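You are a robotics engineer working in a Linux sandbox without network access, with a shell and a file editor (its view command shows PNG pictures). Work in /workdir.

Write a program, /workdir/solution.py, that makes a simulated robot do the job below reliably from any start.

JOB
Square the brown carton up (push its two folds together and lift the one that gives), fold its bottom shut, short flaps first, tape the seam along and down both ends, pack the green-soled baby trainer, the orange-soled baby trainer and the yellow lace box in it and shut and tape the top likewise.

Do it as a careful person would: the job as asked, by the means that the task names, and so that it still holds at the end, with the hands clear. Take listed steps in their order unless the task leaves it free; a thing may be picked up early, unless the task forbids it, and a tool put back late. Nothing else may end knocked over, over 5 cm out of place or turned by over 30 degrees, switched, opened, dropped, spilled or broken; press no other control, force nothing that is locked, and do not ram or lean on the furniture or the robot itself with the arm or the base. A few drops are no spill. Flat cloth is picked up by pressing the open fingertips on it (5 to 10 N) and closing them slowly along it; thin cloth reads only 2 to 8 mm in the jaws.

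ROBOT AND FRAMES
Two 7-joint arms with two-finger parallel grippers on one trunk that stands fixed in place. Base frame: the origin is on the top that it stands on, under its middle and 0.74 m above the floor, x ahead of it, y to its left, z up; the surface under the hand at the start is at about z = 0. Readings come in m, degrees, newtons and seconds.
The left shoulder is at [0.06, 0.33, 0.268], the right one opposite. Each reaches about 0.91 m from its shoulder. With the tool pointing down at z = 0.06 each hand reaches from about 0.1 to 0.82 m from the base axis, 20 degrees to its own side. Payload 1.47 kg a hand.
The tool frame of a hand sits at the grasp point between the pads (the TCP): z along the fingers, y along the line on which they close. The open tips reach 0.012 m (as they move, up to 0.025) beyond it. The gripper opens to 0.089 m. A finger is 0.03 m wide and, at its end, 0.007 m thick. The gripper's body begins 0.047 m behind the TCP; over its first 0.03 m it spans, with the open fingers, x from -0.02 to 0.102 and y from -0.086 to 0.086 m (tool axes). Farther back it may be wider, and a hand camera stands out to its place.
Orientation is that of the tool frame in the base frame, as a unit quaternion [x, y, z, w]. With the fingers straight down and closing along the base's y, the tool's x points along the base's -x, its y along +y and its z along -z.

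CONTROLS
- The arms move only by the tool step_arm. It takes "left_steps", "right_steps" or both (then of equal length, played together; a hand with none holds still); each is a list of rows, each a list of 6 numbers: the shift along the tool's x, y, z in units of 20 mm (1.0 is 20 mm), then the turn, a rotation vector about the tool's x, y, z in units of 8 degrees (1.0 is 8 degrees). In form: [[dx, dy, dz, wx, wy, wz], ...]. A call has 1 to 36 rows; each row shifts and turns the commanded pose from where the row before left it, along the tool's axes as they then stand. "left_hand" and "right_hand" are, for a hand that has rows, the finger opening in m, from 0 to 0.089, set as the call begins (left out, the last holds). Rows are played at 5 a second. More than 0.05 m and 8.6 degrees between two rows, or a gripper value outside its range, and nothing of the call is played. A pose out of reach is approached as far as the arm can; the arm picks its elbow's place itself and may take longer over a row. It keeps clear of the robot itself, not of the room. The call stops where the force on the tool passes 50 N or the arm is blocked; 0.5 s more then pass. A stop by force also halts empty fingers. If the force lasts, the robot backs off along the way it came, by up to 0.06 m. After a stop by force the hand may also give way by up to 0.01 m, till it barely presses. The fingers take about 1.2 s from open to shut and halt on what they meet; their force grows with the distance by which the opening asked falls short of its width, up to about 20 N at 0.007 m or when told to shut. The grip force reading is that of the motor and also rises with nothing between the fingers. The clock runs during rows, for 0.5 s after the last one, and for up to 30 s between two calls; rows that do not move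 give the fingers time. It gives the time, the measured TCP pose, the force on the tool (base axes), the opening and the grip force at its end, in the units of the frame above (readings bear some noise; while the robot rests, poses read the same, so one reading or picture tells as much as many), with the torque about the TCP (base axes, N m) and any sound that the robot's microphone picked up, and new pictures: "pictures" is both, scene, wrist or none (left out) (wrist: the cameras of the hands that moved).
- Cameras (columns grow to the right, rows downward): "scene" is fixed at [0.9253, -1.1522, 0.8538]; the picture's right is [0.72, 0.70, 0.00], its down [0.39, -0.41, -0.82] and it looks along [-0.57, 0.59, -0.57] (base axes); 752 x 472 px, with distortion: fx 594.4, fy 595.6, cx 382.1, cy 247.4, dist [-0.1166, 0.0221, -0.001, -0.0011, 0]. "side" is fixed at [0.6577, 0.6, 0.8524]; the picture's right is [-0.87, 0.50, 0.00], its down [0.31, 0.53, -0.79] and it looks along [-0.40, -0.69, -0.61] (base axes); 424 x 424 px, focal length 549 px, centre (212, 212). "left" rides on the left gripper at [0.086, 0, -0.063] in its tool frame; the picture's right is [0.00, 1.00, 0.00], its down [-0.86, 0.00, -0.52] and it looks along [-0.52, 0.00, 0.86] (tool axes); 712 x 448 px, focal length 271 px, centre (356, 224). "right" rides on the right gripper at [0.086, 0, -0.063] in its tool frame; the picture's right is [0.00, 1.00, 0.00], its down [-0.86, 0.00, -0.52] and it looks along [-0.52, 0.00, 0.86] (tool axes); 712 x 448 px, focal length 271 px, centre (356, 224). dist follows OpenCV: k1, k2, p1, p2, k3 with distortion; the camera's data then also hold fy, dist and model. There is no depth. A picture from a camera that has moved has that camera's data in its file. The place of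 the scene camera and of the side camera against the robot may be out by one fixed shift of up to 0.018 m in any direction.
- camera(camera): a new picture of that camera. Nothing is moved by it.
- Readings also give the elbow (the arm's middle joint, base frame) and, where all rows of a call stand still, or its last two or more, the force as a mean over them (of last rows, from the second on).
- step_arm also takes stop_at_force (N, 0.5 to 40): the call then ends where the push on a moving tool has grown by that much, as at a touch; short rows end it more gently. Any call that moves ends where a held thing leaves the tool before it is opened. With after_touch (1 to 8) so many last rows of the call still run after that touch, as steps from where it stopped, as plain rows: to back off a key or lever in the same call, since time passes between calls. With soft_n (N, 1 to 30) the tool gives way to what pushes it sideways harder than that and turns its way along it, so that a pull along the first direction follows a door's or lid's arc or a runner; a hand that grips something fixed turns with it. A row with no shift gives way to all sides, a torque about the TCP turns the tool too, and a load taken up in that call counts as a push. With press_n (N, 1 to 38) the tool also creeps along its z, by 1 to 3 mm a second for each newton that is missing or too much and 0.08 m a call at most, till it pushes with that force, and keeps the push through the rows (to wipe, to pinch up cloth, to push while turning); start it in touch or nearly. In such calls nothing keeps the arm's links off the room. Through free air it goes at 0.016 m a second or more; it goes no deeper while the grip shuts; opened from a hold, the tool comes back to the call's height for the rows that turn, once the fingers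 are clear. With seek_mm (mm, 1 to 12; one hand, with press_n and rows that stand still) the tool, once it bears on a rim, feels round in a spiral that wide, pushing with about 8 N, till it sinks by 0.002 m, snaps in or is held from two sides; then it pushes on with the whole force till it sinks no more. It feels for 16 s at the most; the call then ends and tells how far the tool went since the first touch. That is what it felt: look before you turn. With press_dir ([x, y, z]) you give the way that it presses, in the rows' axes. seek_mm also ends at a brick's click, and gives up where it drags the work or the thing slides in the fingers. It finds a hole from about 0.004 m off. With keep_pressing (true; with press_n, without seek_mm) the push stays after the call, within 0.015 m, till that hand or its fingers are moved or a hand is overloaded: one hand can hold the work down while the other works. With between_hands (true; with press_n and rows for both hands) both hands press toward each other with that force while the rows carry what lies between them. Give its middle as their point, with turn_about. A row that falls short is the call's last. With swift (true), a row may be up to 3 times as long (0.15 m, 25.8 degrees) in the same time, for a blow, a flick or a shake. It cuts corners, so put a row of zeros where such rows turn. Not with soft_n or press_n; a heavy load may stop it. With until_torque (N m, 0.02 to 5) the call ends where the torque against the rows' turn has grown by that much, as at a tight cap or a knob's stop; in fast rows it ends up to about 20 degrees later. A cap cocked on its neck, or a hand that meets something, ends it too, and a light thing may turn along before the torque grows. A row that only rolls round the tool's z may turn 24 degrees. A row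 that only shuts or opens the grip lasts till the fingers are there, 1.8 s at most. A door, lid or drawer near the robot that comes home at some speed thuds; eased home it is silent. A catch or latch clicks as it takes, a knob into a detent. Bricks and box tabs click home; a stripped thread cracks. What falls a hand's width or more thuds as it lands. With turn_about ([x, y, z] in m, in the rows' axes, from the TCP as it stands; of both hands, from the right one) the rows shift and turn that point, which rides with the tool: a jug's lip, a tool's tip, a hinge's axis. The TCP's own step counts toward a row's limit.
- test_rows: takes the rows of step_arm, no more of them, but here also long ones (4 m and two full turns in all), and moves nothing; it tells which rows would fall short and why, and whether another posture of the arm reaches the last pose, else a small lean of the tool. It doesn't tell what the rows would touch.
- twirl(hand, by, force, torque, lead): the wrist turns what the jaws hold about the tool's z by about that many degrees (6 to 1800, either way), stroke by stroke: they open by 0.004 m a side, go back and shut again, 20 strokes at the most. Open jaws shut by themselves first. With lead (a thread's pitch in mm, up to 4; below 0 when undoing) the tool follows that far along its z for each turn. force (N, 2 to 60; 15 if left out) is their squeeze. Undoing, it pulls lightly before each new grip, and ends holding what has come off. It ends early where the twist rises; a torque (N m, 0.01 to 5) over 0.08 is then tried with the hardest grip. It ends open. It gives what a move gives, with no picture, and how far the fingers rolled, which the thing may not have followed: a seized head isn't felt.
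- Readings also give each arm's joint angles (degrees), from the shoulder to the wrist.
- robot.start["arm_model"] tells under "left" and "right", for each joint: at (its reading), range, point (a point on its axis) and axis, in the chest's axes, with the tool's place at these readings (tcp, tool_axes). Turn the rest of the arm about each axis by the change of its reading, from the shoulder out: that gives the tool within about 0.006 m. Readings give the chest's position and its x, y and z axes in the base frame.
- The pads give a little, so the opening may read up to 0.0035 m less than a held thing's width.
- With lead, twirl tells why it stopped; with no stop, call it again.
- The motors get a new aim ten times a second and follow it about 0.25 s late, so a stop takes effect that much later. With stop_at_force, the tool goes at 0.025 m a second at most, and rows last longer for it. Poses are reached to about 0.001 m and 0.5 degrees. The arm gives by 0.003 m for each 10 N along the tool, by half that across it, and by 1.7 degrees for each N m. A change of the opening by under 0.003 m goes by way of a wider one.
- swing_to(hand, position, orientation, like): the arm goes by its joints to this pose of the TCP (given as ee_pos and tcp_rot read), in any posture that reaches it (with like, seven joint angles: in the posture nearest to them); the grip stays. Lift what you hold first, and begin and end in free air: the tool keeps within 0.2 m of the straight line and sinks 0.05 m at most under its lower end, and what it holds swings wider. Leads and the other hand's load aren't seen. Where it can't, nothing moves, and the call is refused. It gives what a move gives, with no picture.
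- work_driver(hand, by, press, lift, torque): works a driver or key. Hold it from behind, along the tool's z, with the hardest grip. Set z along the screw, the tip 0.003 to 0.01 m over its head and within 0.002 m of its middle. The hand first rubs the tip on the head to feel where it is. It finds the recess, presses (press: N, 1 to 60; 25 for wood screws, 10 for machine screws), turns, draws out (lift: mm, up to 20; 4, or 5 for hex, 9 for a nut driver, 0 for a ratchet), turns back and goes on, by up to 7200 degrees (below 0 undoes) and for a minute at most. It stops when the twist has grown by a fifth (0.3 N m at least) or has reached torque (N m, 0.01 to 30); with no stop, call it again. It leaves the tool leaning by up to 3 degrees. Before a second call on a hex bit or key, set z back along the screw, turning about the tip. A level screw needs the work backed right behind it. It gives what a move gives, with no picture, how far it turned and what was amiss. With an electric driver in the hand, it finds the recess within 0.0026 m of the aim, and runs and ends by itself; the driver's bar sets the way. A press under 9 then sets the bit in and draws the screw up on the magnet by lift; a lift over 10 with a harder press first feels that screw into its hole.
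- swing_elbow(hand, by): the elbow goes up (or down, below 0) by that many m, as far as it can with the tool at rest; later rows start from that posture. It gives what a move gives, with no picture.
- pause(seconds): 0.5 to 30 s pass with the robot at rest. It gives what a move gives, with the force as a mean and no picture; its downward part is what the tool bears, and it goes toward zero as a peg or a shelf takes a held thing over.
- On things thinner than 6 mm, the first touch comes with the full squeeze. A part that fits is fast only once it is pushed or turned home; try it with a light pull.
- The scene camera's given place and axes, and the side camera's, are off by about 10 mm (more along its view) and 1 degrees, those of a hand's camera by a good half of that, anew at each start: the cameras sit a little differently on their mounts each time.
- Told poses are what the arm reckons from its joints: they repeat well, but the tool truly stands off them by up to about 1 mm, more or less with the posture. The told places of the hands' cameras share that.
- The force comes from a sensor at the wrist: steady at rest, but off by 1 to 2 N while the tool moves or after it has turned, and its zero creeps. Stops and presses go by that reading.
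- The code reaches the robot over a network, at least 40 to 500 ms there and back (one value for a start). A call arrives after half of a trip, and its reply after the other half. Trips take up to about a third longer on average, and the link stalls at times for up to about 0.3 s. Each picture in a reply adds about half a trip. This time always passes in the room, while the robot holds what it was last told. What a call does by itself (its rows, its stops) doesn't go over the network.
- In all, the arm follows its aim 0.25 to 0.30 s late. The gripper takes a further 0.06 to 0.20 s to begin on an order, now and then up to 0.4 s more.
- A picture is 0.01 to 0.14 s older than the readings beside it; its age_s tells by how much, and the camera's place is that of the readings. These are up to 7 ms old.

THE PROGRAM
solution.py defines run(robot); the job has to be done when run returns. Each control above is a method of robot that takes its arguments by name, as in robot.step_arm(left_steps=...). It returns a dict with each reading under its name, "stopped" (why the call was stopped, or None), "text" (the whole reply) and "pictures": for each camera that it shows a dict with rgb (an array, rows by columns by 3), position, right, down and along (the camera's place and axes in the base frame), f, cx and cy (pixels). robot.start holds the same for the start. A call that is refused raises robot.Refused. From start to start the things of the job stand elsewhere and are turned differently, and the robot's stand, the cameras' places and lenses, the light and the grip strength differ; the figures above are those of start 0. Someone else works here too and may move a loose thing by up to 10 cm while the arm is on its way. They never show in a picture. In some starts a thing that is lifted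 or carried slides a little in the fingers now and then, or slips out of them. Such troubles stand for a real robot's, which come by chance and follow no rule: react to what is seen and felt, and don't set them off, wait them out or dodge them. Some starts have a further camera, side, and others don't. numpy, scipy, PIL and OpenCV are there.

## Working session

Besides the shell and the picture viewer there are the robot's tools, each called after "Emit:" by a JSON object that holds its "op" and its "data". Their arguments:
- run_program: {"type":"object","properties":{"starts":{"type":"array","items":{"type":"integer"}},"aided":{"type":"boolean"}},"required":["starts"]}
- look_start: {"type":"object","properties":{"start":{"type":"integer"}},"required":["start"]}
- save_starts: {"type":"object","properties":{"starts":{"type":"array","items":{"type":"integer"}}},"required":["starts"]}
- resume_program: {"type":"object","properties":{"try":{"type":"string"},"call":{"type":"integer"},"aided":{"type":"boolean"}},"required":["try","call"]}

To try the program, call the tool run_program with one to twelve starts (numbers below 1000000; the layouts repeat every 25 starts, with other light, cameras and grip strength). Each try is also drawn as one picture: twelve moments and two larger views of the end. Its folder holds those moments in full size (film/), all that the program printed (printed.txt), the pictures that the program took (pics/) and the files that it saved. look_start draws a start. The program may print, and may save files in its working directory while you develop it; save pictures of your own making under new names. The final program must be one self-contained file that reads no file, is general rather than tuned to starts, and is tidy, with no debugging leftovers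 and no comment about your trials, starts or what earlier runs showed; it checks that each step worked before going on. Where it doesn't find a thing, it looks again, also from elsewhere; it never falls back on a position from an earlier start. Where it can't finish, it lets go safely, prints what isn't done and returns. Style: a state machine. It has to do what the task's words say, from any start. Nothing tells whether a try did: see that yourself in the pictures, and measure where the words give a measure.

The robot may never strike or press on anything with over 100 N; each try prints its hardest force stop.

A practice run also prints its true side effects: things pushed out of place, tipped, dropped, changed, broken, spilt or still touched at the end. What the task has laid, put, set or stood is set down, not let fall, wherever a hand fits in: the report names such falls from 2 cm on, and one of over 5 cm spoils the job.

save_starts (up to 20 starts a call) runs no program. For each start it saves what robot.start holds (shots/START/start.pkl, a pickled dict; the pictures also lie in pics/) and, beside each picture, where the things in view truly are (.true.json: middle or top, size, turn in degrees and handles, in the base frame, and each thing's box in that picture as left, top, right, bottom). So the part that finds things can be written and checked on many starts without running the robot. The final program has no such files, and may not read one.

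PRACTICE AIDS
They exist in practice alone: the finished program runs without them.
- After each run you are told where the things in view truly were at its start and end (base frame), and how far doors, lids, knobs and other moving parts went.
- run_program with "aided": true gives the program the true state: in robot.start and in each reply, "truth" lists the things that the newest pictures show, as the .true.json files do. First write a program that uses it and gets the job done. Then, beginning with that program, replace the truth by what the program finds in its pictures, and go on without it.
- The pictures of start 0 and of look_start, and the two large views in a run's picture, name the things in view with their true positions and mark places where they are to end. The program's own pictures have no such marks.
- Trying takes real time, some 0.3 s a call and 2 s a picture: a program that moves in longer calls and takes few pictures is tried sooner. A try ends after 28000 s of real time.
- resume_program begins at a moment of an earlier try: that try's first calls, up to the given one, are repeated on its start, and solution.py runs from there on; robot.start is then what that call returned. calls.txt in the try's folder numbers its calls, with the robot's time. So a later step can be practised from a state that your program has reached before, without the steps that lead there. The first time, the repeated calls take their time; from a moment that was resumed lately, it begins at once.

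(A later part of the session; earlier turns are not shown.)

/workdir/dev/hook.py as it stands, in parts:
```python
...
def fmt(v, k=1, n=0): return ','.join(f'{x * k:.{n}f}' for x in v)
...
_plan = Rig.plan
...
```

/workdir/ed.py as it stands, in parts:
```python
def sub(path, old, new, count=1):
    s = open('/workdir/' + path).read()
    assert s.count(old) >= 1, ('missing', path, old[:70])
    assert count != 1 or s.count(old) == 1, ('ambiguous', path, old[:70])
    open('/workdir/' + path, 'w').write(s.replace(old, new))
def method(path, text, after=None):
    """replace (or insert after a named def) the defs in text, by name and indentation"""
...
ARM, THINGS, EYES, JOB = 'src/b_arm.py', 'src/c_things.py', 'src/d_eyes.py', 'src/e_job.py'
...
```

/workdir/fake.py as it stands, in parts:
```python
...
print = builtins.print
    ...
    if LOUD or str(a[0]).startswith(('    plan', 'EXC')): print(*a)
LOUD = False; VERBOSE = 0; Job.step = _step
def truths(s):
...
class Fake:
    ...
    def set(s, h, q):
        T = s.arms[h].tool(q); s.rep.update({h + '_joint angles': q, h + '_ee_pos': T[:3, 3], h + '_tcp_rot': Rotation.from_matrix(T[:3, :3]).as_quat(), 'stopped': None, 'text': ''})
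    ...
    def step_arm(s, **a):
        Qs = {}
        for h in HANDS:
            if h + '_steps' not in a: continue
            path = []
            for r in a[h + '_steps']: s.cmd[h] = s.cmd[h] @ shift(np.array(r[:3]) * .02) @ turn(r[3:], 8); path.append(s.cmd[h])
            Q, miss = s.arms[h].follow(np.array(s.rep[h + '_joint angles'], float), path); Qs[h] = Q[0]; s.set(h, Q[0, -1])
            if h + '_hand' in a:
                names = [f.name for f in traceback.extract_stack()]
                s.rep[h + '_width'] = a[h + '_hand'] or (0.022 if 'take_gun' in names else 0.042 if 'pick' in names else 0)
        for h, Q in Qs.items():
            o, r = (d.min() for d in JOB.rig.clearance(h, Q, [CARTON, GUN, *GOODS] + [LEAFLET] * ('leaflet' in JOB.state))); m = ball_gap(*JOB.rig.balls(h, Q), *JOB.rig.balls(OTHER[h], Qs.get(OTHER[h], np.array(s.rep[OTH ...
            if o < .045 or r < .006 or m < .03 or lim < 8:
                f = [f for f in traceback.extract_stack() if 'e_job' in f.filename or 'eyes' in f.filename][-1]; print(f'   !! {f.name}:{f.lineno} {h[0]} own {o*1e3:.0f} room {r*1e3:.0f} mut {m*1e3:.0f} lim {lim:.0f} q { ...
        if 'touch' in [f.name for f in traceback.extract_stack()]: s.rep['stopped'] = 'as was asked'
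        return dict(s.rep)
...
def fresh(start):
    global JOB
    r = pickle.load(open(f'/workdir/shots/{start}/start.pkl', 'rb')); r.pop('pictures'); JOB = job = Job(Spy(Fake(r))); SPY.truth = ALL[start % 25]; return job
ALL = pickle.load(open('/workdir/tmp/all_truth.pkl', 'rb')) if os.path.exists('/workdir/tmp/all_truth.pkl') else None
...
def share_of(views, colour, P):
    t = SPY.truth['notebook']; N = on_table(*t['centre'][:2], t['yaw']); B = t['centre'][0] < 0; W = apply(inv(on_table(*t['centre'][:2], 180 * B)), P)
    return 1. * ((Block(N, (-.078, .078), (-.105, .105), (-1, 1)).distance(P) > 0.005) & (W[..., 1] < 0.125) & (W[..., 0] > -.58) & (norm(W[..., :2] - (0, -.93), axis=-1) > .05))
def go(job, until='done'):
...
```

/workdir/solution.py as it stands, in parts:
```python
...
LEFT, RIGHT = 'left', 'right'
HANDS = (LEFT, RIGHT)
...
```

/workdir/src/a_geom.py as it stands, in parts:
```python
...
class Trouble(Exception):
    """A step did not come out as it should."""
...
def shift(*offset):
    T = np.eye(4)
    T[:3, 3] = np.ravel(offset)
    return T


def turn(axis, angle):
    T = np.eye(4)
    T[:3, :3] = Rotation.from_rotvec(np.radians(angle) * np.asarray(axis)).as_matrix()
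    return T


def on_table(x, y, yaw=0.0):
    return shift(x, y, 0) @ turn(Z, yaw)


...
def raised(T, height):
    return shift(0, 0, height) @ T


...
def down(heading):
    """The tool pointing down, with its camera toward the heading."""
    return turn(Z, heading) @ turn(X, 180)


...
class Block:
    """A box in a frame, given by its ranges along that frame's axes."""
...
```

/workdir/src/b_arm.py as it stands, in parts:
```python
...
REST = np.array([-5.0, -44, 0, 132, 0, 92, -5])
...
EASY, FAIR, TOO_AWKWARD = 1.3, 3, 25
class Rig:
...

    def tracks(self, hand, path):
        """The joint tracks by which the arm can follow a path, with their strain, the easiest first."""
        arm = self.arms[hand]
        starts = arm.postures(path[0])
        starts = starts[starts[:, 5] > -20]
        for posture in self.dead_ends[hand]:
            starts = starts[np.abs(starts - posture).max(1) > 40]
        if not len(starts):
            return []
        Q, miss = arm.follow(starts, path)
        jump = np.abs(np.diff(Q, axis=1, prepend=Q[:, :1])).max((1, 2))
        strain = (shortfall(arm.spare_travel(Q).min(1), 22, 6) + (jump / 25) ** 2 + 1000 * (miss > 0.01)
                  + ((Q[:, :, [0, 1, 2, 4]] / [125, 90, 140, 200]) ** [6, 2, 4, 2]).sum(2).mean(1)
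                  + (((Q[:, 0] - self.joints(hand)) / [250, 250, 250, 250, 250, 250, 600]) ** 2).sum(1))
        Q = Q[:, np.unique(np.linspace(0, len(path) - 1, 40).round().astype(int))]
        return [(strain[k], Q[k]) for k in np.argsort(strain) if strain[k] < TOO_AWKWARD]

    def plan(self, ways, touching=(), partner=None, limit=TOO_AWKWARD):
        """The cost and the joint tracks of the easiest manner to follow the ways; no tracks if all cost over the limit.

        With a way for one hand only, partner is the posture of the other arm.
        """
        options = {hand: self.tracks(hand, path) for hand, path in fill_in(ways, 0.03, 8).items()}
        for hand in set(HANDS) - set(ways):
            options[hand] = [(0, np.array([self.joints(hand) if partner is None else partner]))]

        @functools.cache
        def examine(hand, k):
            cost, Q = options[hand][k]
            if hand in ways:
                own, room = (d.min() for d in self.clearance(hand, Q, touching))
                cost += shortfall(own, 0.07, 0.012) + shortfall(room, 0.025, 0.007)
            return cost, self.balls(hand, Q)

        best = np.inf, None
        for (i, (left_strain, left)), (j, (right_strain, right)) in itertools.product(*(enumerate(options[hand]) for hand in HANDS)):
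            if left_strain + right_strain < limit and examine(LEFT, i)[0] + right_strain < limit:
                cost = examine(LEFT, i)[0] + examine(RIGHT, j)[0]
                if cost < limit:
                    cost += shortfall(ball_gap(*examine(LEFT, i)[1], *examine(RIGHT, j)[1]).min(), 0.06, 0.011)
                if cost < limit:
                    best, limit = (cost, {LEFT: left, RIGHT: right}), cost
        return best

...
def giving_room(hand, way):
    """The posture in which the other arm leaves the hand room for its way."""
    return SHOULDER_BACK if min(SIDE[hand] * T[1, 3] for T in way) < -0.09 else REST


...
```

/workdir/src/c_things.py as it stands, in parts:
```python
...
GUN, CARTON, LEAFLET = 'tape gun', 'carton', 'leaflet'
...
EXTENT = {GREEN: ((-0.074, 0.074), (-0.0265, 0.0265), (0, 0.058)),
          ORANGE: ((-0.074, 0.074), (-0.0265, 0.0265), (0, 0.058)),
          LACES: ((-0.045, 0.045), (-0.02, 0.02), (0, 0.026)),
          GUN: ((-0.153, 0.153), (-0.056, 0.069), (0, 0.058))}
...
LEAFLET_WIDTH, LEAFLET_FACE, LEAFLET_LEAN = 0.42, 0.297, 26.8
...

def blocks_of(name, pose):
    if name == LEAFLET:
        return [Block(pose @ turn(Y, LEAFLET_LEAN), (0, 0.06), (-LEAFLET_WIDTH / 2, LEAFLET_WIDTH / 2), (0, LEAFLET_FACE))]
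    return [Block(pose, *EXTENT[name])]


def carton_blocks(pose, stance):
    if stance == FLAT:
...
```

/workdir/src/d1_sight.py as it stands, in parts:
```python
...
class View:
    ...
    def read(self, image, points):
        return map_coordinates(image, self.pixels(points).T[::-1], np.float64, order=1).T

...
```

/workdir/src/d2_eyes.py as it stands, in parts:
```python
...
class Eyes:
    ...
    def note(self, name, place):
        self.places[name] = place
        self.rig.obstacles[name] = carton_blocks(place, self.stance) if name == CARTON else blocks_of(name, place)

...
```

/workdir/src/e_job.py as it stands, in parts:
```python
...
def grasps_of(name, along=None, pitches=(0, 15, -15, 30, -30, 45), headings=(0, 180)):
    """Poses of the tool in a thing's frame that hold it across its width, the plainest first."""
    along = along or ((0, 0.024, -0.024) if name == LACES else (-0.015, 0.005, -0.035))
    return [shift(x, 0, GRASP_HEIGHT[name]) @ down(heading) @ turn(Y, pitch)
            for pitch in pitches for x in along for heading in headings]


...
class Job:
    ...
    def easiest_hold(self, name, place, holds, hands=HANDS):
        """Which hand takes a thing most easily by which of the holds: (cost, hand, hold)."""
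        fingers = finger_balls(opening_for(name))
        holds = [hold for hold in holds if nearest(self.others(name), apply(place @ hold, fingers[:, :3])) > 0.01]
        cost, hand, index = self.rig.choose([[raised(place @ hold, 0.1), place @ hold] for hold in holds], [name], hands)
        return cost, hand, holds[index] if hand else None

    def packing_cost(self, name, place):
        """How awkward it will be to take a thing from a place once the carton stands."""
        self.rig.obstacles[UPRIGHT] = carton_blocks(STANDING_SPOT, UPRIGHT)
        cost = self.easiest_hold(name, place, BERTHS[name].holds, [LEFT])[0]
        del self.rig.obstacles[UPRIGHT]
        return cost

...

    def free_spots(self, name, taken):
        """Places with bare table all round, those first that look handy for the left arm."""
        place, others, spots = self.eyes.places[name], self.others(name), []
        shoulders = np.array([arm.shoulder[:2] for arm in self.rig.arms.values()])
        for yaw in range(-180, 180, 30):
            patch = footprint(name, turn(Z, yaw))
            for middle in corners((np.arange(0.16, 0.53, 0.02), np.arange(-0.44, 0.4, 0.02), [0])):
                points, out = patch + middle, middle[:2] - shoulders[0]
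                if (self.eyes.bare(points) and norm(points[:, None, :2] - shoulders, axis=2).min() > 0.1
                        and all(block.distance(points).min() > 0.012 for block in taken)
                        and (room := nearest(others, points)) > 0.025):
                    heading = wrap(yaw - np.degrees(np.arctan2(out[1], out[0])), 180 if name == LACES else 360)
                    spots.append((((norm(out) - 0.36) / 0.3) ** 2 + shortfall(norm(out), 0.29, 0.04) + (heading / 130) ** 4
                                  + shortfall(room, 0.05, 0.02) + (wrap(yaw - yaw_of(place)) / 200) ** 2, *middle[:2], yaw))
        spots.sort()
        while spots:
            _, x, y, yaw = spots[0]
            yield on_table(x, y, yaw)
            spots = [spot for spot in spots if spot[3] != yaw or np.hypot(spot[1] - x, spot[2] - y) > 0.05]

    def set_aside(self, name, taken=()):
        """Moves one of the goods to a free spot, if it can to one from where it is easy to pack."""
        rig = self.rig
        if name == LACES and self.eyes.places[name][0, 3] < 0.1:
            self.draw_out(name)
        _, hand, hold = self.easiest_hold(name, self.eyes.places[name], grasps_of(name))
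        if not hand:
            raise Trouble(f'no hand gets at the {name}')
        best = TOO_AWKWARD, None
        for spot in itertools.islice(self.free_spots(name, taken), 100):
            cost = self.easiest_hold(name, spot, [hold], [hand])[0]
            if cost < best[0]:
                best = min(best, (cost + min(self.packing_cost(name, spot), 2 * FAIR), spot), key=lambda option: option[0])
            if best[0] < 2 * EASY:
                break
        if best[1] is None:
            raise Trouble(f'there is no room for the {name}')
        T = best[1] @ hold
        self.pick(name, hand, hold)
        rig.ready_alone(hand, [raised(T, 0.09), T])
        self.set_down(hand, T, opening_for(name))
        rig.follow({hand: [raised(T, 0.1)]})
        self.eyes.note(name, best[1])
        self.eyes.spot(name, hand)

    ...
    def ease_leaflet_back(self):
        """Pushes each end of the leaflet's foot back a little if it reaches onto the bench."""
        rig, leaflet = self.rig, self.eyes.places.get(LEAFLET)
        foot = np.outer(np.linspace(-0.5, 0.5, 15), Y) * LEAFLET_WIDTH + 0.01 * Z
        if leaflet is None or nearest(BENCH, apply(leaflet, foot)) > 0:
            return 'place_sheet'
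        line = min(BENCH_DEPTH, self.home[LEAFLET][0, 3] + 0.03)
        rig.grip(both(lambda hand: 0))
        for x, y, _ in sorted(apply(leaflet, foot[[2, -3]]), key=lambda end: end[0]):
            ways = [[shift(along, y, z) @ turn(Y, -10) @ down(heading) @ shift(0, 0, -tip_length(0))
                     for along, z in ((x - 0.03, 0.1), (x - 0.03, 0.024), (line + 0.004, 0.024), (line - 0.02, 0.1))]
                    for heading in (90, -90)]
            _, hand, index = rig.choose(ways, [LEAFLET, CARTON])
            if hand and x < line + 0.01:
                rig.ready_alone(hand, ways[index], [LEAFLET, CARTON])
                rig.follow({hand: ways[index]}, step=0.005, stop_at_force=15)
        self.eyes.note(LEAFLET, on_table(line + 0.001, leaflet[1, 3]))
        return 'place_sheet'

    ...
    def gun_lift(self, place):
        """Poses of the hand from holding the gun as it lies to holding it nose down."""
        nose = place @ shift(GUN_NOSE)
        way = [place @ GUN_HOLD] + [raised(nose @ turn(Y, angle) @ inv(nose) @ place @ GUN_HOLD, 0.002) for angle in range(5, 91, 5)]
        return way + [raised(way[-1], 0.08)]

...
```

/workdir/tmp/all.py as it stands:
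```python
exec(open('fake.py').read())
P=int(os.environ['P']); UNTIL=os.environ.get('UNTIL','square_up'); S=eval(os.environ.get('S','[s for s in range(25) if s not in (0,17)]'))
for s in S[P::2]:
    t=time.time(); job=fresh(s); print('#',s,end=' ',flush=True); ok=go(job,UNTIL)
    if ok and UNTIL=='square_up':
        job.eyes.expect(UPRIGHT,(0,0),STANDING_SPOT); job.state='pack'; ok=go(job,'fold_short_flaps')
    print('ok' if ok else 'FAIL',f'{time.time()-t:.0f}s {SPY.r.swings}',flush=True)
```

View /workdir/tmp/m.png

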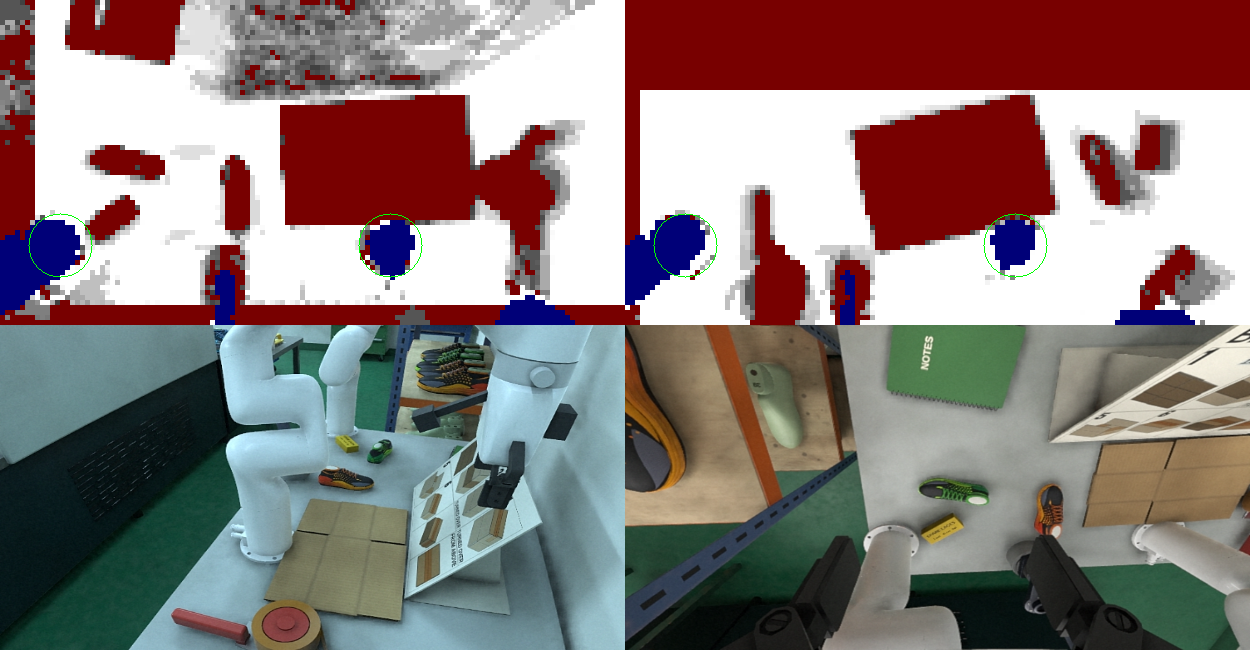

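```bash
cd /workdir && python3 - <<'EOF'
from ed import *
sub('fake.py', "(W[..., 1] < 0.125)", "((W[..., 1] < 0.125) | (P[..., 1] < .38) & (not B))")
method(THINGS, '''
def blocks_of(name, pose):
    if name == LEAFLET:
        across = -LEAFLET_WIDTH / 2, LEAFLET_WIDTH / 2
        return [Block(pose @ turn(Y, LEAFLET_LEAN), (0, 0.06), across, (0, LEAFLET_FACE)), Block(pose, (0.01, 0.2), across, (0, 0.01))]
    return [Block(pose, *EXTENT[name])]
''')
EOF
S="[6,8,11,13,18,22]" T=400 ./par tmp/all.py; S="[9,11,1,7]" UNTIL=done T=300 ./par tmp/all.py
```

```text
# 6     plan pick 7.2 mut 31 | r 56,24,25,107,-9,37,-10 o/r 153,65 lim 71
   !! pick:180 r own 153 room 68 mut 28 lim 71 q 56,27,24,109,-11,33,-9
ok 17s 65
# 11     plan ease_leaflet_back 10.2 mut 297 | r 131,62,-132,171,53,61,45 o/r 58,52 lim 7
   !! ease_leaflet_back:284 r own 58 room 55 mut 297 lim 7 q 122,45,-117,166,62,46,41
ok 12s 79
# 18 ok 9s 64
# 8 ok 11s 67
# 13     plan set_aside 12.4 mut 22 | r 76,23,10,106,-24,52,-80 o/r 153,27 lim 73
   !! set_down:264 r own 153 room 28 mut 22 lim 73 q 77,31,7,108,-28,43,-75
   !! set_down:265 r own 153 room 35 mut 22 lim 73 q 78,34,7,108,-29,41,-74
   !! set_down:266 r own 153 room 36 mut 22 lim 73 q 78,34,7,108,-29,41,-74
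   !! set_aside:225 r own 153 room 26 mut 23 lim 73 q 76,23,10,106,-24,53,-81
ok 12s 62
# 22     plan slide 7.0 mut 32 | r 14,46,72,133,-47,13,70 o/r 96,26 lim 40
ok 10s 65
# 9     plan square_up inf
EXC square_up the work is out of reach for the left and right arm [('square_up', 321), ('ready', 369)]
FAIL 10s 49
# 1     plan square_up 13.4 mut 134 | l 36,-33,15,168,11,45,130 o/r 58,27 lim 10 | r 137,70,-121,166,58,93,-30 o/r 70,42 lim 12
   !! square_up:336 l own 54 room -13 mut 137 lim 5 q 30,-60,3,166,29,62,111
    plan tip_over 6.7 mut 172 | l 20,-48,22,157,27,61,115 o/r 71,57 lim 16 | r 146,81,-144,159,49,99,70 o/r 72,46 lim 12
    plan fold_long_flaps 11.7 mut 28 | l 23,-14,6,122,32,70,110 o/r 125,43 lim 39 | r 34,-79,14,160,29,74,125 o/r 65,83 lim 13
   !! fold_long_flaps:491 l own 125 room 74 mut 28 lim 39 q 30,-15,14,142,42,47,109
   !! fold_long_flaps:491 r own 65 room 90 mut 28 lim 13 q 32,-49,23,168,45,39,109
    plan hold_flaps inf
EXC hold_flaps the work is out of reach for the left and right arm [('hold_flaps', 553), ('ready', 369)]
FAIL 10s 63
# 11     plan ease_leaflet_back 10.2 mut 297 | r 131,62,-132,171,53,61,45 o/r 58,52 lim 7
   !! ease_leaflet_back:284 r own 58 room 55 mut 297 lim 7 q 122,45,-117,166,62,46,41
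    plan square_up inf
EXC square_up the work is out of reach for the left and right arm [('square_up', 321), ('ready', 369)]
FAIL 9s 47
# 7    !! pick:180 r own 153 room 85 mut 26 lim 69 q 65,44,10,73,9,64,84
    plan square_up 13.4 mut 134 | l 36,-33,15,168,11,45,130 o/r 58,27 lim 10 | r 137,70,-121,166,58,93,-30 o/r 70,42 lim 12
   !! square_up:336 l own 54 room -13 mut 137 lim 5 q 30,-60,3,166,29,62,111
    plan tip_over 6.7 mut 172 | l 20,-48,22,157,27,61,115 o/r 71,57 lim 16 | r 146,81,-144,159,49,99,70 o/r 72,51 lim 12
    plan fold_long_flaps 11.7 mut 28 | l 23,-14,6,122,32,70,110 o/r 125,43 lim 39 | r 34,-79,14,160,29,74,125 o/r 65,83 lim 13
   !! fold_long_flaps:491 l own 125 room 74 mut 28 lim 39 q 30,-15,14,142,42,47,109
   !! fold_long_flaps:491 r own 65 room 90 mut 28 lim 13 q 32,-49,23,168,45,39,109
    plan hold_flaps inf
EXC hold_flaps the work is out of reach for the left and right arm [('hold_flaps', 553), ('ready', 369)]
FAIL 12s 69
```

```bash
cd /workdir && python3 - <<'EOF'
from ed import *
sub(ARM, "+ ((Q[:, :, [0, 1, 2, 4]] / [125, 90, 140, 200]) ** [6, 2, 4, 2]).sum(2).mean(1)", "+ ((Q[:, :, [1, 2, 4]] / [90, 200, 200]) ** 2).sum(2).mean(1) + alone * ((Q[:, 0, [0, 2]] / 135) ** 4).sum(1)")
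sub(ARM, '''    def tracks(self, hand, path):
        """The joint tracks by which the arm can follow a path, with their strain, the easiest first."""''', '''    def tracks(self, hand, path, alone):
        """The joint tracks by which the arm can follow a path, with their strain, the easiest first.

        An arm that works alone is reluctant to turn its shoulder round.
        """''')
sub(ARM, "self.tracks(hand, path)", "self.tracks(hand, path, len(ways) == 1)")
sub(JOB, '''        _, hand, hold = self.easiest_hold(name, self.eyes.places[name], grasps_of(name))
        if not hand:
            raise Trouble(f'no hand gets at the {name}')
        best = TOO_AWKWARD, None
        for spot in itertools.islice(self.free_spots(name, taken), 100):
            cost = self.easiest_hold(name, spot, [hold], [hand])[0]
            if cost < best[0]:
                best = min(best, (cost + min(self.packing_cost(name, spot), 2 * FAIR), spot), key=lambda option: option[0])
            if best[0] < 2 * EASY:
                break
        if best[1] is None:
            raise Trouble(f'there is no room for the {name}')
        T = best[1] @ hold
''', '''        hand, hold, spot = self.easiest_move(name, taken)
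        T = spot @ hold
''')
sub(JOB, "self.eyes.note(name, best[1])", "self.eyes.note(name, spot)")
method(JOB, '''
    def easiest_move(self, name, taken):
        """Which hand best takes a thing by which hold to which free spot."""
        spots = list(itertools.islice(self.free_spots(name, taken), 60))
        limit, best = TOO_AWKWARD, None
        for hand in HANDS:
            taking, _, hold = self.easiest_hold(name, self.eyes.places[name], grasps_of(name), [hand])
            for spot in spots:
                if limit < taking + 2 * EASY:
                    break
                cost = taking + self.easiest_hold(name, spot, [hold], [hand])[0]
                if cost < limit:
                    cost += min(self.packing_cost(name, spot), 2 * FAIR)
                if cost < limit:
                    limit, best = cost, (hand, hold, spot)
        if not best:
            raise Trouble(f'the {name} cannot be moved to a free spot')
        return best
''', after='free_spots')
sub(JOB, "shift(along, y, z) @ turn(Y, -10) @ down(heading)", "shift(along, y, z) @ turn(Y, -10) @ turn(X, lean) @ down(heading)")
sub(JOB, "                    for heading in (90, -90)]\n            _, hand", "                    for lean in (0, 30, -30) for heading in (90, -90)]\n            _, hand")
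EOF
S="[9,11,13,6]" UNTIL=done T=300 ./par tmp/all.py; grep -h plan runs/04[3-9]*/log.txt runs/05[0-5]*/log.txt runs/039*/log.txt | sort -u | cut -c1-150 | awk '!s[$2]++'
```

```text
# 9     plan square_up 11.7 mut 134 | l 157,86,-111,161,69,93,85 o/r 72,15 lim 12 | r 137,70,-121,166,58,93,-30 o/r 70,42 lim 12
    plan fold_long_flaps 11.7 mut 28 | l 23,-14,6,122,32,70,110 o/r 125,43 lim 39 | r 34,-79,14,160,29,74,125 o/r 65,83 lim 13
   !! fold_long_flaps:498 l own 125 room 74 mut 28 lim 39 q 30,-15,14,142,42,47,109
   !! fold_long_flaps:498 r own 65 room 90 mut 28 lim 13 q 32,-49,23,168,45,39,109
    plan hold_flaps 24.9 mut 8 | l 90,-22,-22,140,-39,33,50 o/r 112,15 lim 31 | r 10,14,47,83,20,96,55 o/r 81,82 lim 48
   !! bear_down:551 l own 119 room 41 mut 12 lim 35 q 83,-10,-21,146,-55,15,66
   !! tape_first_end:569 r own 119 room 163 mut 9 lim 73 q 16,21,47,70,14,105,64
   !! tape_first_end:570 r own 116 room 159 mut 15 lim 70 q 12,18,48,68,17,108,62
   !! tape_first_end:571 r own 107 room 148 mut 3 lim 64 q 10,16,47,69,17,114,62
   !! tape_seam:576 l own 120 room 65 mut 14 lim 35 q 86,-16,-22,145,-46,23,57
   !! tape_seam:577 l own 121 room 65 mut 17 lim 36 q 86,-16,-22,145,-46,23,57
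    plan pick 3.8 mut 356 | l 32,-33,9,163,-10,61,-45 o/r 71,17 lim 13
    plan pin_short_flaps 8.5 mut 29 | l 32,-12,-2,132,33,58,105 o/r 109,50 lim 29 | r 49,-22,9,144,4,58,-125 o/r 106,72 lim 28
   !! pin_short_flaps:463 l own 109 room 56 mut 29 lim 29 q 38,-11,2,152,47,38,95
   !! bear_down:551 l own 109 room 75 mut 29 lim 29 q 38,-11,2,152,47,38,95
   !! pin_short_flaps:465 r own 107 room 77 mut 19 lim 28 q 49,-23,9,143,4,60,-125
    plan fold_last_flap 10.9 mut 57 | r -150,71,-145,165,51,60,120 o/r 62,69 lim 8
    plan hold_flaps inf
EXC hold_flaps the work is out of reach for the left and right arm [('hold_flaps', 560), ('ready', 372)]
FAIL 35s 142
# 13     plan set_aside 12.4 mut 22 | r 62,25,26,105,-32,55,-75 o/r 153,31 lim 74
   !! set_down:271 r own 153 room 31 mut 22 lim 74 q 64,33,22,107,-38,47,-69
   !! set_down:272 r own 153 room 41 mut 22 lim 74 q 65,36,21,107,-40,45,-68
   !! set_down:273 r own 153 room 43 mut 22 lim 74 q 65,36,21,107,-40,45,-68
   !! set_aside:232 r own 153 room 30 mut 23 lim 74 q 62,25,26,105,-31,56,-76
    plan square_up 11.6 mut 134 | l 157,86,-111,161,69,93,85 o/r 72,15 lim 12 | r 137,70,-121,166,58,93,-30 o/r 70,42 lim 12
    plan fold_long_flaps 11.7 mut 28 | l 23,-14,6,122,32,70,110 o/r 125,43 lim 39 | r 34,-79,14,160,29,74,125 o/r 65,83 lim 13
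   !! fold_long_flaps:498 l own 125 room 74 mut 28 lim 39 q 30,-15,14,142,42,47,109
   !! fold_long_flaps:498 r own 65 room 90 mut 28 lim 13 q 32,-49,23,168,45,39,109
    plan take_gun 13.4 mut 322 | r -16,-52,-93,150,8,46,-110 o/r 102,0 lim 26
   !! take_gun:518 r own 102 room 0 mut 322 lim 26 q -17,29,-21,61,-10,115,-43
    plan hold_flaps 24.9 mut 8 | l 90,-22,-22,140,-39,33,50 o/r 112,15 lim 31 | r 10,14,47,83,20,96,55 o/r 81,83 lim 48
   !! bear_down:551 l own 119 room 41 mut 12 lim 35 q 83,-10,-21,146,-55,15,66
   !! tape_first_end:569 r own 119 room 163 mut 9 lim 73 q 16,21,47,70,14,105,64
   !! tape_first_end:570 r own 116 room 159 mut 15 lim 70 q 12,18,48,68,17,108,62
   !! tape_first_end:571 r own 107 room 148 mut 3 lim 64 q 10,16,47,69,17,114,62
   !! tape_seam:576 l own 120 room 65 mut 14 lim 35 q 86,-16,-22,145,-46,23,57
   !! tape_seam:577 l own 121 room 65 mut 17 lim 36 q 86,-16,-22,145,-46,23,57
    plan put_gun_back 12.9 mut 128 | r -13,30,-28,61,-7,114,-45 o/r 102,0 lim 26
   !! put_gun_back:598 r own 102 room 0 mut 128 lim 26 q -13,-44,-85,155,-3,36,-94
    plan pin_short_flaps 8.5 mut 29 | l 32,-12,-2,132,33,58,105 o/r 109,64 lim 29 | r 49,-22,9,144,4,58,-125 o/r 106,72 lim 28
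   !! pin_short_flaps:463 l own 109 room 65 mut 29 lim 29 q 38,-11,2,152,47,38,95
   !! bear_down:551 l own 109 room 75 mut 29 lim 29 q 38,-11,2,152,47,38,95
   !! pin_short_flaps:465 r own 107 room 77 mut 19 lim 28 q 49,-23,9,143,4,60,-125
    plan fold_last_flap 10.9 mut 57 | r -150,71,-145,165,51,60,120 o/r 62,69 lim 8
    plan take_gun 13.4 mut 322 | r -16,-52,-93,150,8,46,-110 o/r 102,0 lim 26
   !! take_gun:518 r own 102 room 0 mut 322 lim 26 q -17,29,-21,61,-10,115,-43
    plan hold_flaps inf
EXC hold_flaps the work is out of reach for the left and right arm [('hold_flaps', 560), ('ready', 372)]
FAIL 37s 141
# 11     plan square_up 10.0 mut 134 | l 157,86,-111,161,69,93,85 o/r 72,21 lim 12 | r 137,70,-121,166,58,93,-30 o/r 70,41 lim 12
    plan fold_long_flaps 11.7 mut 28 | l 23,-14,6,122,32,70,110 o/r 125,43 lim 39 | r 34,-79,14,160,29,74,125 o/r 65,83 lim 13
   !! fold_long_flaps:498 l own 125 room 73 mut 28 lim 39 q 30,-15,14,142,42,47,109
   !! fold_long_flaps:498 r own 65 room 90 mut 28 lim 13 q 32,-49,23,168,45,39,109
    plan hold_flaps 24.9 mut 8 | l 90,-22,-22,140,-39,33,50 o/r 112,15 lim 31 | r 10,14,47,83,20,96,55 o/r 81,66 lim 48
   !! bear_down:551 l own 119 room 41 mut 12 lim 35 q 83,-10,-21,146,-55,15,66
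   !! tape_first_end:569 r own 119 room 163 mut 9 lim 73 q 16,21,47,70,14,105,64
   !! tape_first_end:570 r own 116 room 159 mut 15 lim 70 q 12,18,48,68,17,108,62
   !! tape_first_end:571 r own 107 room 148 mut 3 lim 64 q 10,16,47,69,17,114,62
   !! tape_seam:576 l own 120 room 65 mut 14 lim 35 q 86,-16,-22,145,-46,23,57
   !! tape_seam:577 l own 121 room 65 mut 17 lim 36 q 86,-16,-22,145,-46,23,57
    plan put_gun_back 9.6 mut 52 | r -136,-45,73,100,15,107,-70 o/r 90,21 lim 6
   !! put_gun_back:598 r own 99 room 21 mut 192 lim 7 q -129,19,-3,146,44,71,-168
   !! put_gun_back:599 r own 120 room 21 mut 221 lim 7 q -129,19,-3,146,44,71,-168
    plan set_aside 3.7 mut 546 | r 75,-76,-63,163,-60,84,-120 o/r 60,53 lim 15
    plan pin_short_flaps 8.5 mut 29 | l 32,-12,-2,132,33,58,105 o/r 109,63 lim 29 | r 49,-22,9,144,4,58,-125 o/r 106,72 lim 28
   !! pin_short_flaps:463 l own 109 room 65 mut 29 lim 29 q 38,-11,2,152,47,38,95
   !! bear_down:551 l own 109 room 75 mut 29 lim 29 q 38,-11,2,152,47,38,95
   !! pin_short_flaps:465 r own 107 room 77 mut 19 lim 28 q 49,-23,9,143,4,60,-125
    plan fold_last_flap 10.9 mut 57 | r -150,71,-145,165,51,60,120 o/r 62,69 lim 8
    plan hold_flaps inf
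EXC hold_flaps the work is out of reach for the left and right arm [('hold_flaps', 560), ('ready', 372)]
FAIL 29s 143
# 6     plan pick 7.3 mut 279 | l 31,-32,32,162,-7,85,150 o/r 52,30 lim 9
    plan square_up 12.7 mut 134 | l 157,86,-111,161,69,93,85 o/r 72,13 lim 12 | r 137,70,-121,166,58,93,-30 o/r 70,30 lim 12
    plan tip_over 7.4 mut 172 | l 20,-48,22,157,27,61,115 o/r 71,57 lim 16 | r 146,81,-144,159,49,99,70 o/r 72,16 lim 12
    plan fold_long_flaps 11.7 mut 28 | l 23,-14,6,122,32,70,110 o/r 125,43 lim 39 | r 34,-79,14,160,29,74,125 o/r 65,83 lim 13
   !! fold_long_flaps:498 l own 125 room 62 mut 28 lim 39 q 30,-15,14,142,42,47,109
   !! fold_long_flaps:498 r own 65 room 90 mut 28 lim 13 q 32,-49,23,168,45,39,109
    plan take_gun 18.6 mut 134 | r -127,-21,-2,168,42,82,-155 o/r 46,21 lim 1
   !! take_gun:516 r own 73 room 21 mut 322 lim 1 q -124,9,-0,165,52,64,-174
   !! take_gun:517 r own 77 room 21 mut 410 lim 1 q -124,9,-0,165,52,64,-174
   !! take_gun:518 r own 46 room 28 mut 133 lim 4 q -137,-54,75,87,26,119,-65
    plan hold_flaps inf
EXC hold_flaps the work is out of reach for the left and right arm [('hold_flaps', 560), ('ready', 372)]
FAIL 24s 71
    plan fold_long_flaps 10.0 mut 28 | l 18,-15,10,123,33,70,110 o/r 125,51 lim 39 | r 124,-52,-22,140,144,-68,20 o/r 90,57 lim 23
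    plan hold_flaps 7.0 mut 26 | l 10,5,72,109,143,-47,-120 o/r 118,33 lim 32 | r 27,19,36,75,17,102,60 o/r 79,74 lim 47
    plan l cost 1.7 q -39,20,102,143,152,-45,-5 -> -19,18,80,150,142,-7,4 own/room/mut 66,32,1000 lim 23
    plan main 51.1 mut 29 | l 91,100,-34,166,-117,171,-75 o/r 2,13 lim 7
    plan pick 6.1 mut 278 | l 129,-39,-35,161,157,-40,-10 o/r 49,22 lim 14
    plan pin_short_flaps 7.9 mut 39 | l 62,-6,-4,126,-0,60,55 o/r 135,54 lim 46 | r 100,-51,-12,152,156,-54,10 o/r 52,112 lim 17
    plan r cost 1.9 q 106,26,-107,154,-138,-57,145 -> 136,40,-131,159,-124,-66,145 own/room/mut 87,55,130 lim 21
```

```bash
cd /workdir && python3 - <<'EOF'
from ed import *
sub(ARM, "        starts = starts[starts[:, 5] > -20]\n", "")
sub(ARM, " + alone * ((Q[:, 0, [0, 2]] / 135) ** 4).sum(1)\n", "\n                  + alone * ((Q[:, 0, [0, 2, 4]] / 135) ** 4).sum(1)\n")
sub(ARM, "to turn its shoulder round", "to turn its shoulder or wrist round")
sub('fake.py', "[-1]; print(f'   !! {f.name}", "[-1]; once((f.name, h), f'   !! {f.name}")
sub('fake.py', "if o < .045 or r < .006 or m < .03 or lim < 8:", "if o < .042 or r < .006 or m < .022 or lim < 7:")
sub('fake.py', "LOUD = False;", """SEEN = set()
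def once(k, t):
    if k not in SEEN: SEEN.add(k); print(t)
USUAL = dict(square_up=13, fold_long_flaps=12, hold_flaps=11, pin_short_flaps=9.5, tip_over=7.5)
_tell = tell
def tell(rig, ways, touching, c, tr, tag=''):
    if c > USUAL.get(tag, 4 if tag else 0): _tell(rig, ways, touching, c, tr, tag)
LOUD = False;""")
EOF
cat > tmp/a.py <<'EOF'
exec(open('fake.py').read())
P=int(os.environ['P'])
job=fresh(1); rig=job.rig
for h in HANDS: SPY.r.set(h,REST)
rig.reply=dict(SPY.r.rep); rig.reply['right_width']=.03
if P==0: print({s:(ALL[s]['red tape gun']['centre'][:2],ALL[s]['red tape gun']['yaw']) for s in ALL if not ALL[s]['red tape gun'].get('guess')})
for x,y,yaw in [(.229,-.497,1),(.16,-.5,0),(.26,-.5,20),(.26,-.5,-10),(.135,-.56,0),(.26,-.64,3),(.2,-.55,30),(.2,-.55,-15),(.03,.17,182),(.03,.17,205)][P::2]:
    T=on_table(x,y,yaw); L=job.gun_lift(T); o=[]
    for w in [L[:1]]+[[raised(L[0],.06)]+[shift(k/18*(T[:3,:2]@d))@H for k,H in zip([*range(19),18],L)] for d in ((0,0),(-.1,0),(-.28,0),(0,-.1),(0,.1))]:
        c,tr=_plan(rig,{RIGHT:w},[GUN],giving_room(RIGHT,w)); o.append(f'{c:.1f}')
        if len(w)==1 and tr: o.append(fmt(tr[RIGHT][0]))
    print(x,y,yaw,*o)
EOF
./par tmp/a.py
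```

```text
{0: ([0.02, 0.146], -179.0), 1: ([0.16, -0.526], 10.0), 3: ([0.16, -0.526], 10.0), 6: ([0.229, -0.497], 1.0), 7: ([0.164, -0.539], 29.0), 9: ([0.241, -0.545], 13.0), 11: ([0.14, -0.569], -1.0), 13: ([0.263, -0.641], 3.0), 15: ([0.219, -0.536], 35.0), 18: ([0.135, -0.555], -2.0)}
0.229 -0.497 1 3.1 -109,49,-26,148,-119,-68,-25 18.7 14.3 6.3 12.9 24.0
0.26 -0.5 20 1.8 -2,-43,-115,156,7,47,-135 3.5 2.2 1.6 inf 5.4
0.135 -0.56 0 1.9 -23,-44,-118,149,3,56,-135 1.8 1.6 1.6 1.5 3.1
0.2 -0.55 30 2.0 9,-52,-120,134,-4,64,-130 1.6 1.6 1.5 1.5 1.8
0.03 0.17 182 1.1 50,52,15,88,38,80,-140 inf inf inf inf inf
0.16 -0.5 0 1.8 -36,-38,-115,159,1,55,-140 6.9 4.2 2.1 3.7 16.0
0.26 -0.5 -10 9.0 -125,47,-18,161,-113,-58,-35 inf inf inf inf inf
0.26 -0.64 3 1.9 5,-49,-117,147,17,38,-130 10.6 1.4 1.4 inf 6.6
0.2 -0.55 -15 3.2 -110,53,-33,152,-109,-76,-30 14.4 13.7 12.8 12.7 inf
0.03 0.17 205 7.5 63,81,14,33,27,111,-135 inf inf inf inf inf
```

```bash
cd /workdir && sed -i 's/^if P==0: print.*$//; s/shift(k\/18\*/shift(min(k\/12,1)*/; s/((0,0),(-.1,0),(-.28,0),(0,-.1),(0,.1))/((0,0),(-.1,0),(-.2,0),(-.3,0),(-.4,0),(-.2,-.07),(-.4,.07))/; s/(.03,.17,182),(.03,.17,205)/(.02,.146,181),(.03,.17,195)/' tmp/a.py; ./par tmp/a.py; python3 - <<'EOF'
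import cv2
cv2.imwrite('/workdir/tmp/m.png',cv2.imread('/workdir/shots/17/pics/000_scene.png'))
EOF
```

```text
0.229 -0.497 1 3.1 -109,49,-26,148,-119,-68,-25 18.7 12.6 5.6 4.3 4.3 4.2 18.8
0.26 -0.5 20 1.8 -2,-43,-115,156,7,47,-135 3.5 2.0 1.5 1.4 1.4 1.3 1.6
0.135 -0.56 0 1.9 -23,-44,-118,149,3,56,-135 1.8 1.6 1.5 1.5 2.1 1.4 2.7
0.2 -0.55 30 2.0 9,-52,-120,134,-4,64,-130 1.6 1.5 1.5 1.5 1.6 1.4 1.6
0.02 0.146 181 1.0 43,49,22,97,35,74,-140 inf inf inf inf 1.5 inf 1.7
0.16 -0.5 0 1.8 -36,-38,-115,159,1,55,-140 6.9 3.3 2.0 1.9 2.0 1.6 9.4
0.26 -0.5 -10 9.0 -125,47,-18,161,-113,-58,-35 inf inf inf inf 19.1 inf inf
0.26 -0.64 3 1.9 5,-49,-117,147,17,38,-130 10.6 1.4 1.4 1.4 1.4 1.3 1.4
0.2 -0.55 -15 3.2 -110,53,-33,152,-109,-76,-30 14.4 13.4 12.7 8.2 8.2 8.3 18.2
0.03 0.17 195 1.4 51,65,22,66,25,92,-135 inf inf inf inf 5.8 inf 1.8
```

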